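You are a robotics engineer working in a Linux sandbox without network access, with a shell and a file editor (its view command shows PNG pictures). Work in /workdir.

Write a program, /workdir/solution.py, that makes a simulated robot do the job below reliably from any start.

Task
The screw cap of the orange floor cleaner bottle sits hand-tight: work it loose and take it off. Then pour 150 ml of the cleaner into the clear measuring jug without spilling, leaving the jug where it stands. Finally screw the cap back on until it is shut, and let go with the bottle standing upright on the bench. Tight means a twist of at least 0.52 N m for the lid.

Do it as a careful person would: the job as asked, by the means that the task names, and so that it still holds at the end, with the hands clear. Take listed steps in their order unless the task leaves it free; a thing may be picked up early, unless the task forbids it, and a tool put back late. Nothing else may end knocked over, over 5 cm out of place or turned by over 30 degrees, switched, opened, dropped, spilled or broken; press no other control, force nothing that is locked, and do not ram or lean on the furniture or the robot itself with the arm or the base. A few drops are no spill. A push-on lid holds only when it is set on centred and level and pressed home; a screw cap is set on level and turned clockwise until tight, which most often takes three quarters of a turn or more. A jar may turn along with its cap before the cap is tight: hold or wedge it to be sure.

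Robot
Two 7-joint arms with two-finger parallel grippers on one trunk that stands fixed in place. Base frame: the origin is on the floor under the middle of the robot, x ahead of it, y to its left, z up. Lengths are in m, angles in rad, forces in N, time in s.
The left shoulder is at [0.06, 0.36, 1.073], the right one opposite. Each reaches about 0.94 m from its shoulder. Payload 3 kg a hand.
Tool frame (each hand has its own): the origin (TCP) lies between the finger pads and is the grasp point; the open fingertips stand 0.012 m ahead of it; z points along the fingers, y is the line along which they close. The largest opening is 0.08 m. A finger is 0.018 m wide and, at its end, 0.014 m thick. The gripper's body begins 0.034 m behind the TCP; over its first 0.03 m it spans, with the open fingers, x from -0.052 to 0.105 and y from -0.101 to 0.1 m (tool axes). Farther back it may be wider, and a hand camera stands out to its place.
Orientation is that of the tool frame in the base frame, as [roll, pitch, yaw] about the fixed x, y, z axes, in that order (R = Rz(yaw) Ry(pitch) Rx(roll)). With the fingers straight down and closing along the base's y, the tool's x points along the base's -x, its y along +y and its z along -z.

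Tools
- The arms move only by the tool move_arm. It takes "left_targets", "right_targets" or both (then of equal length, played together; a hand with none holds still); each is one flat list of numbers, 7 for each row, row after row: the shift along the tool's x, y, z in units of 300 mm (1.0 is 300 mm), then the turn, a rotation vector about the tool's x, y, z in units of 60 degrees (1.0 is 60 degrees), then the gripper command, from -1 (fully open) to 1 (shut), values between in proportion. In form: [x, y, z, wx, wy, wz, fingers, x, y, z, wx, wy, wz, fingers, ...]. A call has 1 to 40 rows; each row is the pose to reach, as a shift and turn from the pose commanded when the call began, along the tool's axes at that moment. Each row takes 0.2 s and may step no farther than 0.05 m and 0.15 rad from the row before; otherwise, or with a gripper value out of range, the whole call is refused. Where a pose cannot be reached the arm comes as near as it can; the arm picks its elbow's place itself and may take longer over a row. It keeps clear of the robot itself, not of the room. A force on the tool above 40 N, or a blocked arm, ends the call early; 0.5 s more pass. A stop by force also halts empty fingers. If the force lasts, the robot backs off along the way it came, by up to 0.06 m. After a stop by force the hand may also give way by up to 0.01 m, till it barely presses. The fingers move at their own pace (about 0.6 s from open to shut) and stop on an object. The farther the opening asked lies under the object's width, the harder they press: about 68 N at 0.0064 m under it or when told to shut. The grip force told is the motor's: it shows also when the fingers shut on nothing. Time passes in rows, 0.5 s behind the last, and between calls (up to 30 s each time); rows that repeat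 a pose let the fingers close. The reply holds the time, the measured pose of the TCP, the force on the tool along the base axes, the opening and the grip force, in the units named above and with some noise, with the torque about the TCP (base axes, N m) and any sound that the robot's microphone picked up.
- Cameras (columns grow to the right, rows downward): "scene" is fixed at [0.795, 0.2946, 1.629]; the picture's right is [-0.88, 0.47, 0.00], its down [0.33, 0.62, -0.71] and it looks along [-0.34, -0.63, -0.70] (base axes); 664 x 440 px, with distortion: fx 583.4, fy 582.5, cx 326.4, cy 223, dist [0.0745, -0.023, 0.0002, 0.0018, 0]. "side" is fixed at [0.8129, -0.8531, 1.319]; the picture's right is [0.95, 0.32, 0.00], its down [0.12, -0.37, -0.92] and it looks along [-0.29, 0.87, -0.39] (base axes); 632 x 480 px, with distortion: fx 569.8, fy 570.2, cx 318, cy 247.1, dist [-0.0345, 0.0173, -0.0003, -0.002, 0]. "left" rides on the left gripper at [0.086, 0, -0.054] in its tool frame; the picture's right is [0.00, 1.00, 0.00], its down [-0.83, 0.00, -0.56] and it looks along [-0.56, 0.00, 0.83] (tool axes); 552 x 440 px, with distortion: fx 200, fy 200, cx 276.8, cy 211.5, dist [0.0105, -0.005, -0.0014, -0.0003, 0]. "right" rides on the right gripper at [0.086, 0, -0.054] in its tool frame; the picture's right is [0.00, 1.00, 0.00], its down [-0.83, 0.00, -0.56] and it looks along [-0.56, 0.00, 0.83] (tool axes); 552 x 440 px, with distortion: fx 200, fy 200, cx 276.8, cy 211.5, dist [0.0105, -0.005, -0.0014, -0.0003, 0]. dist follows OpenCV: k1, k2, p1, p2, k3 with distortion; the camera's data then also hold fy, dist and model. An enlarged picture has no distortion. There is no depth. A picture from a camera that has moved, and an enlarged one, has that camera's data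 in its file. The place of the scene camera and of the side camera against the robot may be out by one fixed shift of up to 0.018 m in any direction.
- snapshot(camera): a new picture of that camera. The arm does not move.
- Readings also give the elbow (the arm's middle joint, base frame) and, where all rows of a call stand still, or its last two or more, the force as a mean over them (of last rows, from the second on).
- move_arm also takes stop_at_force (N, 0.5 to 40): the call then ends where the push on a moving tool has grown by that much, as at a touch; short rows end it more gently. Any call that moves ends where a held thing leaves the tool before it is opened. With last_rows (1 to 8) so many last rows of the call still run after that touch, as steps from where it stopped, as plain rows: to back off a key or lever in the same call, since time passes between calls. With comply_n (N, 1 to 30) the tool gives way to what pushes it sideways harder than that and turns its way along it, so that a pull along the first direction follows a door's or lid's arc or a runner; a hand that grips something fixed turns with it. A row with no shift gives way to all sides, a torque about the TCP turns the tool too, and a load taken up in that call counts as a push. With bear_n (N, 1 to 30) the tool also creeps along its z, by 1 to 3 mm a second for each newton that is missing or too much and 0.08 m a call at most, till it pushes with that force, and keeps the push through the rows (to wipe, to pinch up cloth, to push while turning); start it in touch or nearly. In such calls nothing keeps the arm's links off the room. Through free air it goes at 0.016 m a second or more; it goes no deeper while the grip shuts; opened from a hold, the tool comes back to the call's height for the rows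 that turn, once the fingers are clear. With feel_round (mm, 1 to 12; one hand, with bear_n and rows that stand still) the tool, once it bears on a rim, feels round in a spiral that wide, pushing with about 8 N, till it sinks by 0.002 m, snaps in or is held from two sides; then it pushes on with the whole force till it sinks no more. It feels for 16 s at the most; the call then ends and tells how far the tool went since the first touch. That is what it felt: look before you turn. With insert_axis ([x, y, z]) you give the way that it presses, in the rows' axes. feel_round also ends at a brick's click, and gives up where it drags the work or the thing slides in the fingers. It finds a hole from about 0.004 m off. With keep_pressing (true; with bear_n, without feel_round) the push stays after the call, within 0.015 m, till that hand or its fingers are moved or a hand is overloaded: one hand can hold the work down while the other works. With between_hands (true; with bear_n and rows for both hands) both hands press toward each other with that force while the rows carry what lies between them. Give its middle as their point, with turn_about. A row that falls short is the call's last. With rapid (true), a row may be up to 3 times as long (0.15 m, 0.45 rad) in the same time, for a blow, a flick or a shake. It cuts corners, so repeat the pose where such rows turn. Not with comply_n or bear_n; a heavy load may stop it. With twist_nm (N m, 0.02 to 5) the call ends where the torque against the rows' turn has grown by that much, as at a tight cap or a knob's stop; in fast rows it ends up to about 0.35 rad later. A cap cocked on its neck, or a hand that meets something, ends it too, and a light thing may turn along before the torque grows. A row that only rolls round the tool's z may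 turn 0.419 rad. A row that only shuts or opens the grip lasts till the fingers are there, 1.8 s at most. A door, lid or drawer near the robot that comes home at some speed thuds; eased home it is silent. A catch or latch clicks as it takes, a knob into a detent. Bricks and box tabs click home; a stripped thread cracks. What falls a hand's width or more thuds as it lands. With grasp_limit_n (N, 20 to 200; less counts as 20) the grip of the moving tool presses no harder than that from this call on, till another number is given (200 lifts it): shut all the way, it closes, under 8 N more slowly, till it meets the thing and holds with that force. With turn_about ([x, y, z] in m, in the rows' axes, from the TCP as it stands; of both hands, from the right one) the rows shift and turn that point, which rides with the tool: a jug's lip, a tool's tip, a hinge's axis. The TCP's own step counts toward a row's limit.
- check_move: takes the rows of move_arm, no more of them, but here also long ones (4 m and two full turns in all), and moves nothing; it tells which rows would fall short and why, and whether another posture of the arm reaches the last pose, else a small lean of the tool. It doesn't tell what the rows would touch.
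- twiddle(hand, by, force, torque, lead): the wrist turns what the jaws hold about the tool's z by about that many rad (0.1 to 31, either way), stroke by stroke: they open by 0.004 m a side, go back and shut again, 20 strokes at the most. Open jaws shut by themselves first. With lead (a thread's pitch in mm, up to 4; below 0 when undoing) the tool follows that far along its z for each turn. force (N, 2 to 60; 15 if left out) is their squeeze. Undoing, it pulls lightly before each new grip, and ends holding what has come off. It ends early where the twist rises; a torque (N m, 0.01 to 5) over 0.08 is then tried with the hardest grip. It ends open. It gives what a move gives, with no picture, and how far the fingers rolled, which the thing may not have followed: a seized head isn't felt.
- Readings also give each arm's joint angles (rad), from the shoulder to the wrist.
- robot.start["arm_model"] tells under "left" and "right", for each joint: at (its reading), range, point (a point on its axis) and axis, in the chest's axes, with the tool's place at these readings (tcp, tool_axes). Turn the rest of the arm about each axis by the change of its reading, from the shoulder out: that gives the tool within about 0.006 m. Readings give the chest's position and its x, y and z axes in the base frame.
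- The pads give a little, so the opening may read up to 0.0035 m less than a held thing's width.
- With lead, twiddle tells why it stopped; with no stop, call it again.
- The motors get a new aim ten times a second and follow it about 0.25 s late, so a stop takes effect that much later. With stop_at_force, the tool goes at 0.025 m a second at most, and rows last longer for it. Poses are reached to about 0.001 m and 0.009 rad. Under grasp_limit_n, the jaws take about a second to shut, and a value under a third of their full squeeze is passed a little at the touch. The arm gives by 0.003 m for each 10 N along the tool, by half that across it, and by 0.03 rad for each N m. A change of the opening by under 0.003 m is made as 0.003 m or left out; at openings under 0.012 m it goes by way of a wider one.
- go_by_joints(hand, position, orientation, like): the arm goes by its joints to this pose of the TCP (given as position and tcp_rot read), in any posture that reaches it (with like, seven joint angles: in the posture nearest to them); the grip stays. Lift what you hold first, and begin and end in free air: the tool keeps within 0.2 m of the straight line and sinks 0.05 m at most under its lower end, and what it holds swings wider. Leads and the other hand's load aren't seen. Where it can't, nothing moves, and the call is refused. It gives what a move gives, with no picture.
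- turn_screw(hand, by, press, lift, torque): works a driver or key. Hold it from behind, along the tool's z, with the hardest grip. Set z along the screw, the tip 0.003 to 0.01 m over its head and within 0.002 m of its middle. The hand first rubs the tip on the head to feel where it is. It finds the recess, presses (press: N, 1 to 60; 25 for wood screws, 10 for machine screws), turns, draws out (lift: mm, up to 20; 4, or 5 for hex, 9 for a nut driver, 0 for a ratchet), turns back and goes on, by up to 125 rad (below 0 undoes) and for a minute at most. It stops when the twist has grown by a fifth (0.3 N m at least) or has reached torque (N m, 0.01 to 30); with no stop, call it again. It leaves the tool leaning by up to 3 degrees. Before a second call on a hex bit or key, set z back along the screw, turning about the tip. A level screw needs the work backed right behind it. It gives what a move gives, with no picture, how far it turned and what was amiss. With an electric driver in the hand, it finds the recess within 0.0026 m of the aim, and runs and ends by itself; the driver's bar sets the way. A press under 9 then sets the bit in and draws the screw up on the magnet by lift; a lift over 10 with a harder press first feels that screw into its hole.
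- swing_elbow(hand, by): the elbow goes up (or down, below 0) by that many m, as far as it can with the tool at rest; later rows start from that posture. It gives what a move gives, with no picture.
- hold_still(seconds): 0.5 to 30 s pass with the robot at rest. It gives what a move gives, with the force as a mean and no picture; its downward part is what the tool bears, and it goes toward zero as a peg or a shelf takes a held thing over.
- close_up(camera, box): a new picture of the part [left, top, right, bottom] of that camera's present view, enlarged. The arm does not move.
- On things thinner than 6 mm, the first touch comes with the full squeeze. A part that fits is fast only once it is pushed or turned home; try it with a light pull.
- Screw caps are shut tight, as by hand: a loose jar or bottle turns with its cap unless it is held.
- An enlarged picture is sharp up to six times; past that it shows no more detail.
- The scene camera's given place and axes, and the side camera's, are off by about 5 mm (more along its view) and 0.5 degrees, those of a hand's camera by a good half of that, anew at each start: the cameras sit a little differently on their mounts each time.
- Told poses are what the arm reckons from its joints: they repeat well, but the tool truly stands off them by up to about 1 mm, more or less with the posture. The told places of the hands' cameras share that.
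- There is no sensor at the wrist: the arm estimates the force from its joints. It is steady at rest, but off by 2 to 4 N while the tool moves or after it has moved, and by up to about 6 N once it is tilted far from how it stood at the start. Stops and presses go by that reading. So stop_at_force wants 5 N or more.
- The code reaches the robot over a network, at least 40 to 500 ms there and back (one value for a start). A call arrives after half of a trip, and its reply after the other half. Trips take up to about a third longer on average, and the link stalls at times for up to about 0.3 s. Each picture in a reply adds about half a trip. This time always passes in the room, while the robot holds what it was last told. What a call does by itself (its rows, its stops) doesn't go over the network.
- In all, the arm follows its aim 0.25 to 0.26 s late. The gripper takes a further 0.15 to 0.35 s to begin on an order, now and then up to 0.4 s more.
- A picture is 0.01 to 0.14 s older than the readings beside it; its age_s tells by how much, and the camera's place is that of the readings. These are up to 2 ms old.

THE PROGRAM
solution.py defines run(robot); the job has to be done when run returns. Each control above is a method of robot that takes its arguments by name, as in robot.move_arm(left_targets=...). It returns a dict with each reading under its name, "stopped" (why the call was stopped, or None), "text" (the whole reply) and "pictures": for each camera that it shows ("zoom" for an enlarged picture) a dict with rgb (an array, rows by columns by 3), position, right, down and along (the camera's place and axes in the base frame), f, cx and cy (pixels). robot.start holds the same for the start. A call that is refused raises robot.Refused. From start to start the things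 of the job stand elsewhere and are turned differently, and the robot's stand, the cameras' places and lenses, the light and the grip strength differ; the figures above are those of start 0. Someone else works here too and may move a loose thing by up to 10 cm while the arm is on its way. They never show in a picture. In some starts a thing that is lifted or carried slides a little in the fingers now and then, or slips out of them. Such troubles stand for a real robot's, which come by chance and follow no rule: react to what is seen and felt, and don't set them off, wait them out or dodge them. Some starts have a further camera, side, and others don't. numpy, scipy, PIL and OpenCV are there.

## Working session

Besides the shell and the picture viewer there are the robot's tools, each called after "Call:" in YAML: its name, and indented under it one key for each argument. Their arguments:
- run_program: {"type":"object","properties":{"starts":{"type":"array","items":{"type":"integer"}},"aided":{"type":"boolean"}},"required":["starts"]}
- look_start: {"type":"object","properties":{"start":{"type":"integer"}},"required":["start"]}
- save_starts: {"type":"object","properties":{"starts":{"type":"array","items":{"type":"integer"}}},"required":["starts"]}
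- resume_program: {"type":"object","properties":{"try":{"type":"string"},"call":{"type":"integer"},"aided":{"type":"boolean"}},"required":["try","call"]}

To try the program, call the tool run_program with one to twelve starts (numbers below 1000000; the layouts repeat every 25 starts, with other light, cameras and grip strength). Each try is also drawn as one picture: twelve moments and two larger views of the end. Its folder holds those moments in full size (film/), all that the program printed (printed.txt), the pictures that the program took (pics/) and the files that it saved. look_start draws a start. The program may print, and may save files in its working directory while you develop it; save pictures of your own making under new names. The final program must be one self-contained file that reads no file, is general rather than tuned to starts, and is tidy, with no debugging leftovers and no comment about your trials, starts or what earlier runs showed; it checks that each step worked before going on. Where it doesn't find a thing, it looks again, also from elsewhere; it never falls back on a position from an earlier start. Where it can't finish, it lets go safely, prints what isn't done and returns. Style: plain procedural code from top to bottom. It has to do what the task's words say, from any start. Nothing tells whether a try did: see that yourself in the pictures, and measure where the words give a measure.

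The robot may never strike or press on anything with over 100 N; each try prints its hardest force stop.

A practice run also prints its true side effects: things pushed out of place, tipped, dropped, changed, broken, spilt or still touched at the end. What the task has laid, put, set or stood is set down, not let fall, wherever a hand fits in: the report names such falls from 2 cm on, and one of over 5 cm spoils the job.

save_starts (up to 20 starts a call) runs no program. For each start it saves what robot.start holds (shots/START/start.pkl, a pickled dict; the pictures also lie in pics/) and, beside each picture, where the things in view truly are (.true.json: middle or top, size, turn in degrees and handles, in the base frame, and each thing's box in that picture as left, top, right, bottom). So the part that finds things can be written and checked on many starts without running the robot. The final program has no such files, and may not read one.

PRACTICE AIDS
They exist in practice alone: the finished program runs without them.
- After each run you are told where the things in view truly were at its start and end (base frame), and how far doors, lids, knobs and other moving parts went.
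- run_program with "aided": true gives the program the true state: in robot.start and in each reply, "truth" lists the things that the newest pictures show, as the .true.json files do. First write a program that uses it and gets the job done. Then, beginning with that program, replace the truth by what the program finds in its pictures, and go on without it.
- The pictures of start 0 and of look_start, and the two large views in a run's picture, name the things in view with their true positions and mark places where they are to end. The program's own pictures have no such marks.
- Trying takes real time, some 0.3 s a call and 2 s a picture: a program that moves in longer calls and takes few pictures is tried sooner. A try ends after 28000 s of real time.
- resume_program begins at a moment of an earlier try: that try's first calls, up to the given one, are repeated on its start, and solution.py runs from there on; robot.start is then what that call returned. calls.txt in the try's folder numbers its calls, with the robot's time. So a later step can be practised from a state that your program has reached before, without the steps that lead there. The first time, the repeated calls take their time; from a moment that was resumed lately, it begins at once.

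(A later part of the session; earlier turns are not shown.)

View /workdir/v/a.png

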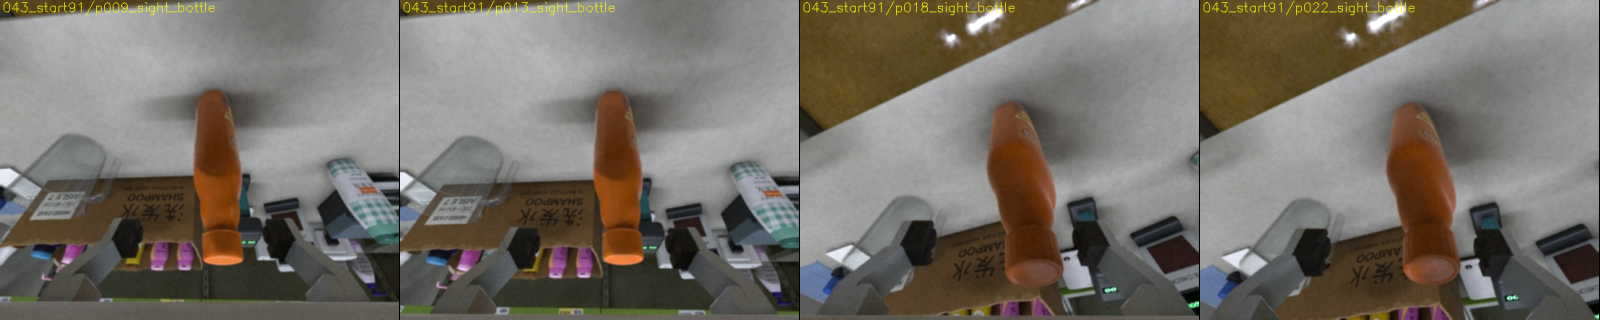

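```bash
cd /workdir; ls; wc -l src/*; cat src/a_head* src/b_move*
```

```text
__pycache__
b1.py
build.sh
c1.py
c2.py
c3.py
c4.py
c5.py
cal1.py
cal2.py
data.py
e1.py
e10.py
e11.py
e2.py
e3.py
e4.py
e5.py
e6.py
e7.py
e8.py
e9.py
ed.py
g1.py
geo.py
jug1.py
k2.py
k3.py
kin.py
lib0.py
liq1.py
m1.py
mk.py
mont.py
mounts.pkl
off.py
pics
runs
shots
show.sh
sm.py
sm.sh
solution.py
src
src_v1
src_v2
src_v3
start0
t1.py
t_head.py
tab.py
v
vw.py
   52 src/a_head.py
  147 src/aided.py
  127 src/b_move.py
  190 src/c_see.py
  118 src/d_find.py
  749 src/e_job.py
   33 src/z_dev.py
 1416 total
"""Unscrew the floor cleaner's cap, pour 150 ml into the measuring jug, screw the cap back on.

The left hand stands the bottle near the bench's front edge and works the cap. The right hand
holds the bottle and pours, while the left hand's camera reads the level in the jug.
Things are found by fitting their known shapes to the hand cameras' pictures.
"""
import cv2
import numpy as np
from scipy.ndimage import map_coordinates
from scipy.spatial.transform import Rotation

DOSE_ML = 150.0
TIGHT_NM = 0.8
BENCH_Z = 0.76
UP = np.array([0.0, 0.0, 1.0])
DOWN = np.pi / 2
OPEN, AJAR, SHUT = -1.0, -0.45, 1.0
LEFT_SHOULDER = np.array([0.06, 0.36, BENCH_Z])
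RIGHT_SHOULDER = np.array([0.06, -0.36, BENCH_Z])

# The things of the job. A profile's rows are height, two half widths and squareness.
BODY_PROFILE = [(0.0, 0.0445, 0.0257, 2.56), (0.006, 0.0493, 0.0306, 2.56), (0.152, 0.0493, 0.0306, 2.56),
                (0.16, 0.0486, 0.0303, 2.55), (0.168, 0.0464, 0.0295, 2.53), (0.18, 0.0399, 0.0268, 2.45),
                (0.21, 0.0226, 0.0195, 2.18), (0.217, 0.018, 0.0173, 2.05), (0.224, 0.0168, 0.0168, 2)]
NECK_PROFILE = [(0.234, 0.0168, 0.0168, 2)]
CAP_PROFILE = [(0.0008, 0.0195, 0.0195, 2), (0.0233, 0.0187, 0.0187, 2)]
CAP_SEAT_Z, CAP_H = 0.228, 0.024    # the shut cap's lower rim over the bench, and its height
LIP = np.array([0.0, 0.017, 0.245])  # where the cleaner leaves the bottle, in the bottle's axes
JUG_H, JUG_FOOT_R, JUG_RIM_R = 0.145, 0.0485, 0.059
JUG_FLOOR_Z, JUG_FLOOR_R, JUG_TAPER = 0.003, 0.0474, 0.07

# Where the hands take hold, and what they read when they have.
CAP_GRIP_Z = 0.0142                 # over the cap's lower rim
BODY_GRIP = np.array([-0.0165, 0.0, 0.10])  # as deep as the palm allows
CARRY_Z = 0.22                      # the open bottle's foot on its way, well over the jug
OVER_NECK_Z = 0.285                 # the left hand with the cap clear of the neck
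CAP_SPOT = np.array([0.05, 0.195, 0.0])  # where the cap waits, from the bottle
OVER_CAP = (-1.5, DOWN)             # the left hand's heading and pitch there
BESIDE_NECK = np.array([0.015, 0.04, 0.0])  # where the cap's way from there comes up past the neck
CAP_WIDTHS, BODY_WIDTHS = (0.02, 0.048), (0.03, 0.066)
GENTLE_N, HARD_N = 30, 200

AIM = {}                            # hand: its pose, as (position, axes)
FINGERS = {}                        # hand: gripper value last commanded
GRIP = {}                           # hand: its pose in the frame of the bottle that it holds
CAMERA = {}                         # hand: its camera's lens, mount and colour cast


class Trouble(Exception):
    """A step that could not be done."""


# ---------------------------------------------------------------- poses and moves

def turn(vector):
    return Rotation.from_rotvec(vector).as_matrix()


def turn_between(a, b):
    """Rotation vector from axes a to axes b, in the axes a."""
    return Rotation.from_matrix(a.T @ b).as_rotvec()


def chain(a, b):
    """The pose b, given in the frame of pose a, in the frame that a is given in."""
    return a[0] + a[1] @ b[0], a[1] @ b[1]


def inverse(pose):
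    return -pose[1].T @ pose[0], pose[1].T


def ahead(heading):
    return np.array([np.cos(heading), np.sin(heading), 0.0])


def heading_of(vector):
    return float(np.arctan2(vector[1], vector[0]))


def above(place, height=0.0):
    return np.array([place[0], place[1], BENCH_Z + height])


def apart(a, b):
    """Level distance between two places."""
    return float(np.hypot(a[0] - b[0], a[1] - b[1]))


def upright(place, yaw=0.0, height=0.0):
    return above(place, height), turn(yaw * UP)


def yaw_of(pose):
    return heading_of(pose[1][:, 0])


def lean_of(pose):
    return float(np.arccos(np.clip(pose[1][2, 2], -1, 1)))


def tool_axes(heading, pitch, roll=0.0):
    """Fingers toward heading and pitch below the level; without roll the camera is beneath."""
    level = np.array([[0.0, 0.0, 1.0], [0.0, 1.0, 0.0], [-1.0, 0.0, 0.0]])
    return turn(heading * UP) @ turn([0.0, pitch, 0.0]) @ level @ turn(roll * UP)


def read_pose(reply, hand):
    AIM[hand] = (np.array(reply[hand + "_position"]),
                 Rotation.from_euler("xyz", reply[hand + "_tcp_rot"]).as_matrix())
    log(hand, reply)  #DEV
    return reply


def play(robot, hand, poses, **options):
    """Run through the poses, one row each; ends at the first stop."""
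    for first in range(0, len(poses), 40):
        origin, axes = AIM[hand]
        rows = [np.r_[axes.T @ (p - origin) / 0.3, turn_between(axes, r) / (np.pi / 3), FINGERS[hand]]
                for p, r in poses[first:first + 40]]
        reply = read_pose(robot.move_arm(**{hand + "_targets": np.concatenate(rows).tolist()}, **options), hand)
        if reply["stopped"]:
            break
    return reply


def line(start, goal, step, swing):
    """Poses from start to goal that begin and end gently."""
    spin = turn_between(start[1], goal[1])
    count = int(np.ceil(1.5 * max(np.linalg.norm(goal[0] - start[0]) / step, np.linalg.norm(spin) / swing)))
    shares = np.linspace(0.0, 1.0, max(count, 1) + 1)[1:]
    return [(start[0] + s * (goal[0] - start[0]), start[1] @ turn(s * spin))
            for s in shares ** 2 * (3 - 2 * shares)]


def move(robot, hand, position, axes=None, step=0.03, swing=0.12, **options):
    goal = (np.array(position, float), AIM[hand][1] if axes is None else axes)
    return play(robot, hand, line(AIM[hand], goal, step, swing), **options)


def travel(robot, hand, position, axes=None, step=0.04, swing=0.13):
    """A move through free air that has to arrive."""
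    axes = AIM[hand][1] if axes is None else axes
    for _ in range(4):
        reply = move(robot, hand, position, axes, step, swing)
        if "force" in (reply["stopped"] or ""):
            raise Trouble(f"the {hand} hand met something on its way")
        if "left the tool" in (reply["stopped"] or ""):
            raise Trouble(f"the {hand} hand lost what it held")
        if np.linalg.norm(AIM[hand][0] - position) < 0.004 and np.linalg.norm(turn_between(AIM[hand][1], axes)) < 0.03:
            return reply
    raise Trouble(f"the {hand} hand does not reach {np.round(position, 2)}")


def rise(robot, hand, height, **pace):
    """Straight up to that height over the bench, if the hand is lower."""
    if AIM[hand][0][2] < BENCH_Z + height - 0.003:
        travel(robot, hand, above(AIM[hand][0], height), **pace)


def feel_down(robot, hand, depth, force):
    """Lower the hand till it or its load meets something; tells whether it did."""
    return "force" in (move(robot, hand, AIM[hand][0] - depth * UP, step=0.003, stop_at_force=force)["stopped"] or "")


def set_fingers(robot, hand, value, force=HARD_N):
    """Open or shut the hand where it is; gives the opening."""
    FINGERS[hand] = value
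    return play(robot, hand, [AIM[hand]], grasp_limit_n=force)[hand + "_width"]


def holds_cap(robot, force=GENTLE_N):
    return CAP_WIDTHS[0] < set_fingers(robot, "left", SHUT, force) < CAP_WIDTHS[1]


def holds_body(robot, force=GENTLE_N):
    return BODY_WIDTHS[0] < set_fingers(robot, "right", SHUT, force) < BODY_WIDTHS[1]
```

```bash
cd /workdir; cat src/e_job*
```

```text
# ---------------------------------------------------------------- finding the things

def bench_places(edge, step):
    return grid([edge + 0.18, 0.0], [0.17, 0.62], step)


def sight_jug(robot, hand, guess, least=0.4):
    """The jug's place from a close look around guess, or None."""
    view = look(robot, hand, above(guess, JUG_H / 2), 0.14)
    place, _ = spot_jug(view, grid(guess, 0.024, 0.003), 0.002)
    place, score = spot_jug(view, grid(place, 0.004, 0.001), 0.001)
    log("jug", place, score, off("jug", place))  #DEV
    return place if score > least else None


def find_jug(robot, hand, edge, viewpoints):
    for viewpoint in viewpoints:
        travel(robot, hand, *viewpoint)
        view = look(robot, hand)
        places = bench_places(edge, 0.005)
        for _ in range(3):
            guess, score = spot_jug(view, places, 0.003)
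            log("jug?", guess, score)  #DEV
            place = sight_jug(robot, hand, guess)
            if place is not None:
                return place
            places = places[np.linalg.norm(places - guess, axis=1) > 0.04]
    raise Trouble("the jug is not to be seen")


def sight_bottle(robot, bottle, solid=SHUT_BOTTLE, reach=0.012):
    """The standing bottle's pose from a close look where it should be, or None."""
    view = look(robot, "left", above(bottle[0], 0.17), 0.14)
    pose, share = fit_standing(view, solid, [bottle], reach)
    log("bottle", pose[0], yaw_of(pose), share, off("bottle", pose))  #DEV
    return pose if share > 0.6 else None


def find_bottle(robot, edge):
    """Look for the standing bottle from where the left hand is, then from other places."""
    for y in (None, 0.22, 0.45, 0.02):
        if y is not None:
            rise(robot, "left", 0.36)
            travel(robot, "left", [0.58, y, 1.2], tool_axes(0.0, 1.4))
        guess, score = spot_bottle(look(robot, "left"), bench_places(edge, 0.006))
        log("bottle?", guess, score)  #DEV
        if score > 0.5:
            view = look(robot, "left", above(guess, 0.14), 0.2)
            pose, share = fit_standing(view, SHUT_BOTTLE, [upright(guess, k * np.pi / 4) for k in range(4)], 0.02)
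            log("bottle", pose[0], yaw_of(pose), share, off("bottle", pose))  #DEV
            if share > 0.65:
                return pose
    raise Trouble("the bottle is not to be seen standing on the bench")


def find_cap(robot, edge, station):
    """Look for the cap on the bench, from over where it should be and then from other places."""
    places = bench_places(edge, 0.004)
    for y, heading in ((0.25, -1.5), (0.4, -1.5), (0.15, -2.6), (0.0, 0.0), (0.0, 1.2)):
        rise(robot, "left", 0.31)
        move(robot, "left", above(station + [0.0, y, 0.0], 0.33), tool_axes(heading, DOWN))
        seen, score = spot_cap(look(robot, "left"), places[places[:, 1] > station[1] - 0.22])
        log("cap?", seen, score)  #DEV
        if score > 0.45:
            return seen
    raise Trouble("the cap is not to be seen on the bench")


def sight_cap(robot, guess):
    """From a close look: the cap's place on the bench and the way that its top faces; or None.

    The two ends of a cap on its side are not told apart.
    """
    view = look(robot, "left", above(guess, CAP_H / 2), 0.06)
    standing, share = fit_standing(view, CAP, [upright(guess)], 0.012)
    lying, other = fit_standing(view, LYING_CAP, [upright(guess, k * np.pi / 4) for k in range(4)], 0.012)
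    log("cap", standing[0], share, off("cap", standing), "lying", lying[0], yaw_of(lying), other, _T["lid"]["tilt"])  #DEV
    if max(share, other) < 0.7:
        return None
    if other > share + 0.05:
        return lying[0], lying[1][:, 0]
    return standing[0], -UP if is_hollow(view, standing[0]) else UP


def sight_held_cap(robot):
    """The cap's pose between the downward fingers, toward whose tips it may have slid."""
    position, axes = AIM["left"]
    view = look(robot, "left", position - 0.01 * UP, 0.05)
    level = turn((heading_of(axes[:, 1]) - np.pi / 2) * UP)
    fits = [fit_pose([view], CAP, (position - depth * UP, level), [0.003, 0.0003, 0.004], [0.005, 0.15, 0], 0.008,
                     pivot=depth * UP) for depth in (CAP_GRIP_Z, CAP_GRIP_Z + 0.013)]
    cap, share, _ = max(fits, key=lambda fit: fit[1] + 0.1 * (fit is fits[0]))
    log("inhand", cap[0] - AIM["left"][0], lean_of(cap), share, off("cap", cap))  #DEV
    return cap if share > 0.4 else (position - CAP_GRIP_Z * UP, level)


def seat_of(bottle):
    return bottle[0] + CAP_SEAT_Z * bottle[1][:, 2]


def look_from_both_sides(robot, seat):
    views = []
    rise(robot, "left", 0.31)
    for heading in (1.2, -1.2):
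        travel(robot, "left", above(seat, 0.31), tool_axes(heading, DOWN))
        views.append(look(robot, "left", above(seat, 0.195), 0.1))
    return views


def fit_neck(views, bottle, solid):
    """The bottle's pose, exact at its neck, and the error of the camera's mount, which two sides give away."""
    pose, share, error = fit_pose(views, solid, bottle, [0.006, 0.006, 0.0003], [0.008, 0.008, 0.1], 0.008,
                                  pivot=CAP_SEAT_Z * UP, mount=1.0)
    log("neck", seat_of(pose), lean_of(pose), share, error, off("bottle", pose))  #DEV
    if share < 0.5:
        raise Trouble("the bottle's neck is not where it should be")
    return pose, error


def fit_cap_on_neck(views, seat):
    """The middle of the cap's lower rim, if the cap is on the neck or rests on its mouth; else None."""
    pose, share, _ = max((fit_pose(views, CAP, (seat + lift * UP, np.eye(3)), 0.005, 0.0, 0.007)
                          for lift in (0.001, 0.02)), key=lambda fit: fit[1])
    log("onneck", pose[0], share, off("cap", pose))  #DEV
    return pose[0] if share > 0.5 and pose[0][2] > seat[2] - 0.004 else None


def survey(robot):
    """Look the bench over; gives its front edge, the jug's place and the bottle's pose."""
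    for hand in ("right", "left") if AIM["left"][0][1] > 0.2 else ("left", "right"):
        travel(robot, hand, [0.6, 0.22 if hand == "left" else -0.25, 1.2], tool_axes(0.0, 1.4))
        learn_camera(robot, hand)
    edge = front_edge(look(robot, "right"))
    log("edge", edge)  #DEV
    jug = find_jug(robot, "right", edge, [([x, y, 1.2], tool_axes(0.0, 1.4))
                                          for x, y in ((0.6, -0.25), (0.68, -0.05), (0.68, -0.45))])
    return edge, jug, find_bottle(robot, edge)


# ---------------------------------------------------------------- the bottle

def turn_right_hand_level(robot):
    """Bring the right arm into the posture, fingers level and camera up, in which it can pour."""
    travel(robot, "right", [0.6, -0.25, 1.2], tool_axes(0.0, 1.4))
    angles = Rotation.from_matrix(tool_axes(-0.8, 0.07, np.pi)).as_euler("xyz")
    reply = read_pose(robot.go_by_joints(hand="right", position=[0.55, -0.35, 1.12], orientation=angles.tolist(),
                                         like=[1.0, 0.6, -0.8, 2.1, -1.6, 0.95, -0.5]), "right")
    if reply["stopped"]:
        raise Trouble(f"the right arm was stopped: {reply['stopped']}")


def station_for(edge, jug):
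    """Where both hands reach the bottle, clear of the jug."""
    return above([edge + 0.085, np.clip(jug[1] + 0.3, 0.1, 0.23)])


def cap_grasp(bottle):
    """The left hand's pose on the shut cap; the farther off it is, the more the hand leans."""
    out = bottle[0] - LEFT_SHOULDER
    pitch = np.interp(np.linalg.norm(out), [0.745, 0.746, 0.8, 0.85, 0.9, 0.93], np.radians([90, 80, 70, 57, 42, 33]))
    return above(bottle[0], CAP_SEAT_Z + CAP_H / 2 + 0.001), tool_axes(heading_of(out), pitch)


def draw_back(robot, hand, distance):
    position, axes = AIM[hand]
    travel(robot, hand, position - distance * axes[:, 2] + 0.3 * distance * np.hypot(*axes[:2, 2]) * UP, step=0.02)


def take_by_cap(robot, bottle):
    """Shut the left hand on the cap, looking on the way. Gives the bottle's pose, or None with the hand clear."""
    for distance in (0.09, 0.045):
        position, axes = cap_grasp(bottle)
        hover = position - distance * axes[:, 2] + 0.3 * distance * np.hypot(*axes[:2, 2]) * UP
        if distance > 0.05:
            rise(robot, "left", 0.34)
            travel(robot, "left", above(hover, max(0.34, hover[2] - BENCH_Z)), axes)
        travel(robot, "left", hover, axes)
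        bottle = sight_bottle(robot, bottle)
        if bottle is None:
            return None
    position, _ = cap_grasp(bottle)
    if not move(robot, "left", position, step=0.008, stop_at_force=8)["stopped"]:
        seen = sight_bottle(robot, bottle)
        if seen is not None and apart(seen[0], position) < 0.008 and holds_cap(robot):
            return seen
    set_fingers(robot, "left", OPEN)
    draw_back(robot, "left", 0.08)
    return None


def leave_bottle(robot, bottle):
    """Take the left hand off the standing bottle; a cap that follows a finger is rubbed off first. Gives its pose."""
    position, axes = AIM["left"]
    set_fingers(robot, "left", OPEN)
    for _ in range(5):
        seen = sight_bottle(robot, bottle, reach=0.02)
        if seen is not None and abs((seen[0] - position) @ axes[:, 1]) < 0.018:
            break
        log("ODD rub")  #DEV
        feel_down(robot, "left", AIM["left"][0][2] - position[2] + 0.008, 25)
        move(robot, "left", position + 0.01 * UP, step=0.005)
    draw_back(robot, "left", 0.08)
    return seen or bottle


def carry_by_cap(robot, bottle, station):
    """Carry the bottle just over the bench to the station, turn it as far as the wrist allows, and let go."""
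    turnable = np.pi if AIM["left"][1][2, 2] < -0.99 else 0.4
    yaw = yaw_of(bottle)
    goals = [upright(bottle[0], yaw, 0.013), upright([bottle[0][0], max(bottle[0][1], station[1])], yaw, 0.013),
             upright(station, yaw, 0.013), upright(station, yaw - np.clip(yaw, -turnable, turnable), 0.013)]
    grip = chain(inverse(bottle), AIM["left"])
    for goal in goals:
        if move(robot, "left", *chain(goal, grip), step=0.015)["stopped"]:
            break
    else:
        feel_down(robot, "left", 0.018, 6)
    bottle = chain(AIM["left"], inverse(grip))
    return leave_bottle(robot, upright(bottle[0], yaw_of(bottle)))


def body_grasp(bottle, short=0.0):
    return chain(bottle, (BODY_GRIP - [short, 0.0, 0.0], tool_axes(0.0, 0.0, np.pi)))


def still_there(robot, bottle):
    seen = sight_bottle(robot, bottle)
    return seen is not None and apart(seen[0], bottle[0]) < 0.006


def take_by_body(robot, bottle):
    """Shut the right hand on the bottle's flat sides, the left watching. Tells whether it holds it."""
    position, axes = body_grasp(bottle, short=0.006)
    back = -ahead(yaw_of(bottle))
    travel(robot, "right", position + 0.17 * back + 0.15 * UP, axes)
    travel(robot, "right", position + 0.08 * back)
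    if (still_there(robot, bottle) and not move(robot, "right", position, step=0.01, stop_at_force=8)["stopped"]
            and still_there(robot, bottle) and holds_body(robot, HARD_N)):
        GRIP["right"] = chain(inverse(bottle), AIM["right"])
        return True
    set_fingers(robot, "right", OPEN)
    travel(robot, "right", position + 0.09 * back, step=0.02)
    travel(robot, "right", position + 0.17 * back + 0.15 * UP)
    return False


def secure_bottle(robot, edge, jug, bottle):
    """Stand the bottle at the station and take it in the right hand; gives its pose."""
    station = station_for(edge, jug)
    for _ in range(10):
        if apart(bottle[0], station) < 0.02 and abs(yaw_of(bottle)) < 0.15:
            rise(robot, "left", 0.31)
            travel(robot, "left", above(bottle[0], 0.31), tool_axes(1.2, DOWN))
            bottle = sight_bottle(robot, bottle)
            if bottle is not None and take_by_body(robot, bottle):
                return bottle
            bottle = None
        else:
            bottle = take_by_cap(robot, bottle)
            if bottle is not None:
                bottle = sight_bottle(robot, carry_by_cap(robot, bottle, station))
        if bottle is None:
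            bottle = find_bottle(robot, edge)
    raise Trouble("the bottle could not be brought into the right hand")


def held_bottle():
    return chain(AIM["right"], inverse(GRIP["right"]))


def carry_bottle(robot, bottle):
    travel(robot, "right", *chain(bottle, GRIP["right"]), step=0.025)


def sight_grip(robot):
    """Look how the open bottle lies in the right hand; gives how far it has slid toward the fingertips or down."""
    bottle = held_bottle()
    view = without_hand(look(robot, "left", bottle[0] + 0.11 * bottle[1][:, 2], 0.19), "right")
    fits = [fit_pose([view], OPEN_BOTTLE, chain(bottle, (-sunk * UP, np.eye(3))), [0.005, 0.001, 0.01],
                     [0.005, 0.1, 0.02], 0.015, pivot=GRIP["right"][0] + sunk * UP) for sunk in np.arange(7) * 0.02]
    pose, share, _ = max(fits, key=lambda fit: fit[1] + 0.15 * (fit is fits[0]))
    log("grip", chain(inverse(pose), AIM["right"])[0], turn_between(bottle[1], pose[1]), share, off("held", pose))  #DEV
    if share < 0.4:
        raise Trouble("the bottle is not to be seen in the right hand")
    GRIP["right"] = chain(inverse(pose), AIM["right"])
    return float(np.linalg.norm((GRIP["right"][0] - BODY_GRIP) * [1, 0, 1 / 3]))


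def stand_by(robot, station):
    """The left hand to where it sees the bottle's flat side at the station."""
    rise(robot, "left", 0.34)
    travel(robot, "left", above(station + [0.02, 0.22, 0.0], 0.36), tool_axes(-1.5, 1.0))


def grip_anew(robot, force):
    """Let the bottle settle on the bench and take it again, deep in the hand; gives its pose."""
    bottle = upright(held_bottle()[0], yaw_of(held_bottle()))
    set_fingers(robot, "right", OPEN)
    for short in (0.006, 0.0):
        robot.hold_still(seconds=0.5)
        bottle = sight_bottle(robot, bottle, OPEN_BOTTLE) or sight_bottle(robot, bottle, OPEN_BOTTLE, reach=0.04)
        if bottle is None:
            raise Trouble("the bottle does not stand between the right hand's fingers")
        travel(robot, "right", *body_grasp(bottle, short), step=0.008, swing=0.05)
    if not holds_body(robot, force):
        raise Trouble("the right hand finds no bottle")
    GRIP["right"] = chain(inverse(bottle), AIM["right"])
    return bottle


def stand_bottle(robot, station):
    """Set the open bottle down upright at the station, looking how it lies in the hand on the way."""
    stand_by(robot, station)
    if apart(held_bottle()[0], station) > 0.05:
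        carry_bottle(robot, upright(station, 0.0, CARRY_Z))
    touched = False
    for _ in range(8):
        if not holds_body(robot):
            return
        sight_grip(robot)
        height = held_bottle()[0][2] - BENCH_Z
        if touched and height < 0.006:
            return
        move(robot, "right", *chain(upright(station, 0.0, max(height, 0.005)), GRIP["right"]), step=0.01)
        touched = feel_down(robot, "right", height + 0.015 if height < 0.09 else height - 0.06, 8)
    raise Trouble("the bottle does not meet the bench")
< truncated lines 327-402 >
...       leave_cap(robot)
        rim = fit_cap_on_neck(look_from_both_sides(robot, rim), above(rim, CAP_SEAT_Z))
        if rim is None:
            return False
    raise Trouble("the cap does not come off")


def carry_cap(robot, position, axes=None, step=0.03):
    """Tells whether the cap arrived in the hand; if not, the hand is left open."""
    if not move(robot, "left", position, axes, step)["stopped"] and holds_cap(robot):
        return True
    set_fingers(robot, "left", OPEN)
    return False


def wipe_finger(robot, heading):
    """Rub off on the bench a cap that clings to an open finger."""
    move(robot, "left", above(AIM["left"][0], 0.03), tool_axes(heading, DOWN - 0.3))
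    feel_down(robot, "left", 0.018, 5)
    move(robot, "left", AIM["left"][0] - 0.02 * ahead(heading), step=0.005)


def lay_cap(robot, spot, heading, pitch):
    """Set the cap down on the bench, and feel whether it has left the fingers."""
    axes = tool_axes(heading, pitch)
    if carry_cap(robot, above(spot, AIM["left"][0][2] - BENCH_Z), axes) and carry_cap(robot, above(spot, 0.042)):
        for attempt in range(4):
            feel_down(robot, "left", AIM["left"][0][2] - BENCH_Z - 0.012, 5)
            set_fingers(robot, "left", OPEN)
            if attempt:
                log("ODD wipe")  #DEV
                wipe_finger(robot, heading)
            move(robot, "left", AIM["left"][0] + 0.04 * UP, axes, step=0.01)
            if not holds_cap(robot):
                break
        set_fingers(robot, "left", OPEN)
    rise(robot, "left", 0.12)
    move(robot, "left", AIM["left"][0], tool_axes(heading, DOWN))


def cap_handling(edge, place, top):
    """The left hand's heading and pitch for taking the cap as it lies, and for laying it down again.

    The hand leans out for a cap that is far off. It tips one that is not upright over by a quarter turn.
    """
    standing = top[2] > 0.5
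    if min(0.76 - apart(place, LEFT_SHOULDER), edge + 0.19 - place[0]) < (0.0 if standing else 0.04):
        return (heading_of(place - LEFT_SHOULDER) - np.pi, DOWN + 0.75), (-2.7, DOWN + 0.75)
    if standing:
        return OVER_CAP, OVER_CAP
    return ((heading_of(top) + 0.9) % np.pi - 0.9 - np.pi, DOWN - 0.37), (-2.7, DOWN + 1.05)


def hover_over_cap(robot, edge, place, heading, pitch):
    """Bring the open left hand down toward the cap; gives what a close look shows from there."""
    rise(robot, "left", 0.31)
    for way in (OVER_CAP[0], heading):
        move(robot, "left", above([edge + 0.085, place[1]], 0.31), tool_axes(way, DOWN))
    axes = tool_axes(heading, pitch)
    travel(robot, "left", above(place, CAP_GRIP_Z) - 0.075 * axes[:, 2], axes)
    return sight_cap(robot, place)


def pick_cap(robot, edge, place, heading, pitch):
    """Take the cap up from the bench; tells whether the hand has it."""
    height = CAP_GRIP_Z if pitch == DOWN else 0.018
    seen = hover_over_cap(robot, edge, place, heading, pitch)
    if seen is not None:
        travel(robot, "left", above(seen[0], height) - 0.04 * AIM["left"][1][:, 2])
        seen = sight_cap(robot, seen[0])
    if seen is None:
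        return False
    for attempt in range(3):
        if attempt:  # it has slid toward the fingertips
            log("ODD deeper")  #DEV
            feel_down(robot, "left", 0.09, 5)
            set_fingers(robot, "left", OPEN)
        move(robot, "left", above(seen[0], height), step=0.006, stop_at_force=8)
        holds_cap(robot)
        if not carry_cap(robot, above(seen[0], 0.1), step=0.015):
            return False
        if pitch != DOWN or sight_held_cap(robot)[0][2] > AIM["left"][0][2] - CAP_GRIP_Z - 0.006:
            break
    return True


def ready_cap(robot, edge, station):
    """See to it that the cap stands upright, within reach and clear of the station; gives its place."""
    for _ in range(12):
        place = find_cap(robot, edge, station)
        seen = hover_over_cap(robot, edge, place, *cap_handling(edge, place, UP)[0])
        if seen is None:
            continue
        place = seen[0]
        take, lay = cap_handling(edge, *seen)
        if take == OVER_CAP and place[1] > station[1] + 0.16:
            return place
        log("ODD tidy", seen[0], seen[1])  #DEV
        if pick_cap(robot, edge, place, *take):
            lay_cap(robot, station + CAP_SPOT * [lay == OVER_CAP, 1, 1], *lay)
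    raise Trouble("the cap cannot be stood upright on the bench")


def set_cap_on(robot, seat):
    """Bring the cap over the neck and slide it on, centred and level, however it lies in the fingers."""
    for _ in range(3):
        if not carry_cap(robot, above(seat, OVER_NECK_Z), tool_axes(-0.6, DOWN), step=0.01):
            return
        cap = sight_held_cap(robot)
        on_neck = chain(upright(seat, yaw_of(cap), CAP_SEAT_Z), chain(inverse(cap), AIM["left"]))
        if not carry_cap(robot, on_neck[0] + 0.028 * UP, on_neck[1], step=0.005):
            return
        feel_down(robot, "left", 0.03, 6)
        if AIM["left"][0][2] > on_neck[0][2] + 0.008:
            log("ONRIM")  #DEV
            play(robot, "left", [AIM["left"]] * 2, bear_n=8, feel_round=4)
        if AIM["left"][0][2] < on_neck[0][2] + 0.008:
            return


def fetch_cap(robot, edge, jug):
    """With the bottle in the air by the jug: make the cap ready, stand the bottle down and take the cap up.

    Gives the bottle's pose.
    """
    station = station_for(edge, jug)
    place = ready_cap(robot, edge, station)
    stand_bottle(robot, station)
    bottle = grip_anew(robot, HARD_N)
    bottle, _ = fit_neck(look_from_both_sides(robot, seat_of(bottle)), bottle, OPEN_BOTTLE)
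    if pick_cap(robot, edge, place, *OVER_CAP) and carry_cap(robot, above(bottle[0] + BESIDE_NECK, OVER_NECK_Z)):
        set_cap_on(robot, seat_of(bottle))
    return bottle


def close_bottle(robot, edge, jug, shut_height):
    """Screw the cap on till it is tight and as low as when it was shut; gives the bottle's pose."""
    bottle = fetch_cap(robot, edge, jug)
    tight = False
    for _ in range(16):
        leave_cap(robot)
        if tight:
            set_fingers(robot, "right", OPEN)  # lets the bottle settle
            holds_body(robot, HARD_N)
        rim = fit_cap_on_neck(look_from_both_sides(robot, seat_of(bottle)), seat_of(bottle))
        if rim is None:
            tight = False
            lift_bottle(robot, station_for(edge, jug))
            carry_bottle(robot, tipped(jug, 0))
            bottle = fetch_cap(robot, edge, jug)
        elif tight:
            bottle, tight = upright(rim, yaw_of(bottle)), False
            if rim[2] < shut_height + 0.0015:
                return bottle
            log("ODD high")  #DEV
            if unscrew(robot, rim):
                set_cap_on(robot, seat_of(bottle))
        elif reach_round_cap(robot, rim):
            if rim[2] < shut_height + 0.008:
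                tight = "rose" in twiddle(robot, by=16, lead=3, torque=TIGHT_NM)
            elif holds_cap(robot):
                set_cap_on(robot, seat_of(bottle))
    raise Trouble("the cap does not go back on tight")


# ---------------------------------------------------------------- pouring

def tipped(jug, degrees):
    """The bottle's pose when it is tipped that far to its left, with its lip over the jug."""
    heading = heading_of(jug - RIGHT_SHOULDER) - np.radians(50)
    axes = turn(-np.radians(degrees) * ahead(heading)) @ turn(heading * UP)
    short = np.interp(degrees, [0, 40, 55, 75, 90], [0.08, 0.06, 0.03, 0.02, 0.016])
    height = np.interp(degrees, [0, 40, 55, 75, 85, 95], [CARRY_Z + LIP[2], 0.345, 0.275, 0.195, 0.18, 0.172])
    return above(jug, height) - short * ahead(heading + np.pi / 2) - axes @ LIP, axes


def tip_through(robot, jug, angles):
    poses = [chain(tipped(jug, angle), GRIP["right"]) for angle in angles]
    reply = play(robot, "right", line(AIM["right"], poses[0], 0.02, 0.08) + poses[1:])
    if reply["stopped"]:
        raise Trouble(f"the right hand was stopped over the jug: {reply['stopped']}")


def tip(robot, jug, degrees, pace=2.5):
    """Tip the bottle on or back to that angle, by pace degrees a row."""
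    now = np.degrees(lean_of(held_bottle()))
    tip_through(robot, jug, np.linspace(now, degrees, int(abs(degrees - now) / pace) + 2)[1:])


def watch_pose(edge, jug, high):
    """The left hand's pose, within its reach, from which it sees the jug from above its rim or from its side."""
    x = np.clip(jug[0], edge + 0.09, edge + 0.14)
    eye = above([x, max(jug[1] + 0.25, LEFT_SHOULDER[1] - np.sqrt(0.82 ** 2 - (x - LEFT_SHOULDER[0]) ** 2))])
    if high:
        return above(eye, 0.36), tool_axes(heading_of(jug - eye), 0.9)
    return above(eye, 0.1 + 0.4 * apart(jug, eye)), tool_axes(heading_of(jug - eye), 0.55)


def come_to_jug(robot, edge, jug):
    """Both hands to the jug, wherever it stands by now, with the bottle well held; gives the jug's place."""
    for _ in range(8):
        carry_bottle(robot, tipped(jug, 0))
        rise(robot, "left", 0.34)
        travel(robot, "left", *watch_pose(edge, jug, True))
        seen = sight_jug(robot, "left", jug)
        if seen is None or apart(seen, jug) > 0.015:
            position, axes = AIM["left"]
            jug = find_jug(robot, "left", edge, [(position + [x, y, 0.0], axes) for x, y in ((0, 0.05), (-0.1, 0.1), (0, 0.2))])
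            stand_by(robot, station_for(edge, jug))
        elif sight_grip(robot) > 0.01:
            log("ODD slid")  #DEV
            stand_bottle(robot, station_for(edge, jug))
            lift_bottle(robot, station_for(edge, jug))
        else:
            travel(robot, "left", *watch_pose(edge, jug, False))
            return jug
    raise Trouble("the bottle cannot be brought over the jug")


def jug_picture(robot, jug):
    robot.hold_still(seconds=0.5)
    return look(robot, "left", above(jug, 0.02), 0.06)


def tip_till_it_runs(robot, jug):
    """Tip the bottle, watching it and the jug, till the first of the cleaner shows.

    Gives that angle and a picture of the empty jug; or None, where the jug or the bottle has shifted.
    """
    empty = None
    for degrees in np.r_[35, 55, 62, 68:84:3, 84.5:110:1.5]:
        seen = sight_jug(robot, "left", jug, least=0.32)  # from the side its rim hardly shows
        if seen is None or apart(seen, jug) > 0.025 or (degrees > 35 and sight_grip(robot) > 0.015):
            return None
        tip(robot, jug, degrees, pace=2.5 if degrees < 60 else 1.0)
        if degrees < 60:
            empty = jug_picture(robot, jug)
        elif read_jug(jug_picture(robot, jug), empty, jug) > 0.5:
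            return degrees, empty
    raise Trouble("nothing comes out of the bottle")


def dose(robot, jug, degrees, empty):
    """Keep a thin stream running till the dose is near, then top it up in short dips; gives the ml."""
    poured = flow = 0.0
    while poured + 1.5 * flow < DOSE_ML - 12 and degrees < 120:
        if flow < 5:
            degrees += 0.5
            tip(robot, jug, degrees)
        before, poured = poured, read_jug(jug_picture(robot, jug), empty, jug)
        flow = max(poured - before, 0)
        log("pour", degrees, poured)  #DEV
    tip(robot, jug, degrees - 4)
    for _ in range(20):
        robot.hold_still(seconds=2)
        before, poured = poured, read_jug(jug_picture(robot, jug), empty, jug)
        log("back", poured, degrees)  #DEV
        if poured > DOSE_ML - 3:
            break
        degrees += 0.3 * (poured < before + 3) + (poured - before) / 50
        tip_through(robot, jug, degrees - np.r_[2.5, 1, np.zeros(int(np.clip((DOSE_ML - poured) / 2, 3, 8))), 2, 4])
    return poured


def pour(robot, edge, jug):
    """Pour the dose and right the bottle again; gives the jug's place and the ml."""
    for _ in range(4):
        jug = come_to_jug(robot, edge, jug)
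        try:
            running = tip_till_it_runs(robot, jug)
            if running is not None:
                return jug, dose(robot, jug, *running)
        finally:
            tip(robot, jug, 0)
            look(robot, "left", above(jug, 0.06), 0.1)  #DEV
    raise Trouble("the jug and the bottle do not stay in place")


# ---------------------------------------------------------------- the job

def clear_left_hand(robot, station):
    if FINGERS["left"] == SHUT and holds_cap(robot):
        feel_down(robot, "left", AIM["left"][0][2] - BENCH_Z - 0.013, 6)
    set_fingers(robot, "left", OPEN)
    rise(robot, "left", 0.4)
    if FINGERS["right"] == SHUT:
        stand_by(robot, station)


def clear_right_hand(robot, station):
    if FINGERS["right"] == SHUT and holds_body(robot) and held_bottle()[0][2] > BENCH_Z + 0.004:
        if held_bottle()[0][2] > BENCH_Z + 0.1:
            carry_bottle(robot, upright(station, 0.0, CARRY_Z))
        feel_down(robot, "right", AIM["right"][0][2] - BENCH_Z - 0.09, 8)
    set_fingers(robot, "right", OPEN)
    if AIM["right"][0][2] < BENCH_Z + 0.2:
        draw_back(robot, "right", 0.1)


def let_go(robot, station):
    """Set down whatever the hands hold and take them away."""
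    for clear_hand in (clear_left_hand, clear_right_hand):
        try:
            clear_hand(robot, station)
        except (Trouble, robot.Refused) as trouble:
            print(f"A hand could not be cleared: {trouble}.")


def run(robot):
    for hand in ("left", "right"):
        read_pose(robot.start, hand)
        FINGERS[hand] = OPEN
    undone = ["take the cap off", f"pour {DOSE_ML:.0f} ml", "screw the cap back on"]
    edge = jug = None
    try:
        edge, jug, bottle = survey(robot)
        turn_right_hand_level(robot)
        bottle = secure_bottle(robot, edge, jug, bottle)

        bottle, rim = study_cap(robot, bottle)
        if (unscrew(robot, rim) and carry_cap(robot, above(rim + BESIDE_NECK, OVER_NECK_Z), tool_axes(*OVER_CAP))
                and carry_cap(robot, above(rim + CAP_SPOT, 0.1))):
            lay_cap(robot, rim + CAP_SPOT, *OVER_CAP)
        undone.remove("take the cap off")

        lift_bottle(robot, bottle[0])
        try:
            jug, poured = pour(robot, edge, jug)
            print(f"The jug holds {poured:.0f} ml.")
            log("POURED", poured)  #DEV
            if abs(poured - DOSE_ML) < 15:
                undone.remove(f"pour {DOSE_ML:.0f} ml")
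        except (Trouble, robot.Refused) as trouble:
            print(f"Pouring failed: {trouble}.")
            log("TROUBLE", trouble)  #DEV

        bottle = close_bottle(robot, edge, jug, rim[2])
        undone.remove("screw the cap back on")
        set_fingers(robot, "right", OPEN)
        draw_back(robot, "right", 0.12)
        if sight_bottle(robot, bottle) is None:
            undone.append("leave the bottle standing")
        rise(robot, "left", 0.42)
    except (Trouble, robot.Refused) as trouble:
        print(f"Stopped: {trouble}.")
        log("TROUBLE", trouble)  #DEV
        let_go(robot, None if jug is None else station_for(edge, jug))
    print("Not done: " + ", ".join(undone) + "." if undone else "Done.")
```

```bash
cd /workdir; sed -n 325,405p src/e_job.py; cat src/z_dev.py; cat build.sh
```

```text
        touched = feel_down(robot, "right", height + 0.015 if height < 0.09 else height - 0.06, 8)
    raise Trouble("the bottle does not meet the bench")


def lift_bottle(robot, station):
    """Take the standing bottle anew and lift it higher than the jug; where it slides, stand it down and begin again."""
    stand_by(robot, station)
    for allowed in np.linspace(0.0045, 0.012, 7):
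        grip_anew(robot, GENTLE_N)
        for height in (0.03, 0.11, CARRY_Z):
            move(robot, "right", above(AIM["right"][0], BODY_GRIP[2] + height), step=0.02)
            if not holds_body(robot) or sight_grip(robot) > allowed:
                log("ODD regrip", height)  #DEV
                break
        else:
            return
        stand_bottle(robot, station)
    raise Trouble("the bottle keeps sliding in the right hand")


# ---------------------------------------------------------------- the cap

def twiddle(robot, **how):
    """Turn the cap stroke by stroke; tells why that ended."""
    return read_pose(robot.twiddle(hand="left", force=30, **how), "left")["stopped"] or ""


def unwind(robot):
    """Roll the left wrist, fingers down, back to the middle of its range."""
    roll = robot.hold_still(seconds=0.5)["left_joint angles"][6]
    position, axes = AIM["left"]
    shares = np.linspace(0, 1, int(abs(roll) / 0.13) + 2)[1:]
    play(robot, "left", [(position, axes @ turn(share * roll * UP)) for share in shares])


def reach_round_cap(robot, rim):
    """Lower the open left hand round the cap on the bottle; tells whether it got there."""
    travel(robot, "left", rim + 0.055 * UP, tool_axes(-0.6, DOWN))
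    return not move(robot, "left", rim + CAP_GRIP_Z * UP, step=0.008, stop_at_force=8)["stopped"]


def leave_cap(robot):
    """Open the left hand, no wider than needed, and take it up. A dip first frees a cap that clings to a finger."""
    position = AIM["left"][0]
    set_fingers(robot, "left", AJAR)
    for dip in (0.01, 0.012, 0.014) if position[2] > BENCH_Z + 0.2 else ():
        move(robot, "left", position - dip * UP, step=0.004, stop_at_force=20)
        if not move(robot, "left", position + 0.025 * UP, step=0.004, stop_at_force=12)["stopped"]:
            break
        log("ODD dip")  #DEV
    rise(robot, "left", 0.31, step=0.01)
    set_fingers(robot, "left", OPEN)
    unwind(robot)


def study_cap(robot, bottle):
    """Calibrate the left camera on the shut cap, from far and near; gives the bottle's pose and the cap's rim."""
    views = look_from_both_sides(robot, seat_of(bottle))
    bottle, _ = fit_neck(views, bottle, SHUT_BOTTLE)
    reach_round_cap(robot, seat_of(bottle))
    near = look(robot, "left", above(bottle[0], 0.22), 0.06)
    bottle, CAMERA["left"]["error"] = fit_neck(views + [near], bottle, SHUT_BOTTLE)
    rim = fit_cap_on_neck([remounted(view, CAMERA["left"]["error"]) for view in views], seat_of(bottle))
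    if rim is None:
        raise Trouble("the cap is not to be seen on the bottle")
    return bottle, rim


def unscrew(robot, rim):
    """Work the cap loose and lift it off the neck; tells whether the hand still has it."""
    for _ in range(4):
        if reach_round_cap(robot, rim) and holds_cap(robot, HARD_N):
            move(robot, "left", AIM["left"][0], AIM["left"][1] @ turn(-0.7 * UP), swing=0.08)
            if ("come off" in twiddle(robot, by=-14, lead=-3) and holds_cap(robot)
                    and carry_cap(robot, above(rim, OVER_NECK_Z), step=0.006)):
                unwind(robot)
                return True
        leave_cap(robot)
        rim = fit_cap_on_neck(look_from_both_sides(robot, rim), above(rim, CAP_SEAT_Z))
        if rim is None:
            return False



import builtins, pickle, sys
_T = {}
_N = [0]
def log(*a):
    if len(a) == 2 and isinstance(a[1], dict) and a[0] in ("left", "right"):
        h, r = a
        for t in r.get("truth", []): _T[t["name"]] = t
        s = "%s t=%.0f p=%s F=%s Tz=%.2f w=%.4f q=%s %s" % (h[0].upper(), r["t"], np.round(AIM[h][0], 4).tolist(), r[h + "_contact_force"], r[h + "_wrist_torque"][2], r[h + "_width"], np.round(r[h + "_joint angles"], 1).tolist(), (r.get("stopped") or "")[:110])
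        extra = {k: v for k, v in r.items() if k in ("heard", "fingers rolled", "strokes")}
        if extra: s += " EXTRA " + str(extra)
    else:
        s = "# %d " % _N[0] + " ".join(str(np.round(x, 4).tolist()) if isinstance(x, (np.ndarray, float, np.floating)) else str(x) for x in a)
    with open("log.txt", "a") as f: builtins.print(s, file=f)
def note(reply, hand):
    fresh = []
    for t in reply.get("truth", []):
        _T[t["name"]] = t; fresh.append(t["name"])
    _N[0] += 1
    keep = {k: v for k, v in _T.items() if k in ("lid", "floor cleaner bottle", "measuring jug")}
    pic = dict(next(iter(reply["pictures"].values())))
    pic["png"] = cv2.imencode(".png", pic.pop("rgb"))[1]
    tag = sys._getframe(2).f_code.co_name
    pickle.dump({"pic": pic, "truth": keep, "fresh": fresh, "aim": dict(AIM), "hand": hand, "camera": CAMERA[hand], "caller": sys._getframe(3).f_code.co_name}, open("p%03d_%s.pkl" % (_N[0], tag), "wb"))
def off(kind, x):
    t = _T.get({"jug": "measuring jug", "cap": "lid", "heldcap": "lid"}.get(kind, "floor cleaner bottle"))
    if t is None: return ""
    c = np.array(t["centre"]); mm = lambda v: np.round(v * 1000, 1).tolist()
    if kind == "jug": return "OFF %s" % mm((x - c + 0.0165 * ahead(np.radians(t["yaw"])))[:2])
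    mid = x[0] + x[1][:, 2] * (0.012 if "cap" in kind else 0.124)
    return "OFF %s yaw %.0f tilt %.1f/%s" % (mm(mid - c), (np.degrees(yaw_of(x)) - t["yaw"] + 90) % 180 - 90, np.degrees(lean_of(x)), t["tilt"])
#!/bin/bash
cd /workdir
if [ "$1" = final ]; then cat src/a_head.py src/b_move.py src/c_see.py src/d_find.py src/e_job.py | grep -v '#DEV' > solution.py
else cat src/a_head.py src/b_move.py src/c_see.py src/d_find.py src/e_job.py src/z_dev.py > solution.py; fi
python3 -c "import solution" && python3 -m pyflakes solution.py 2>/dev/null; wc -l solution.py
```

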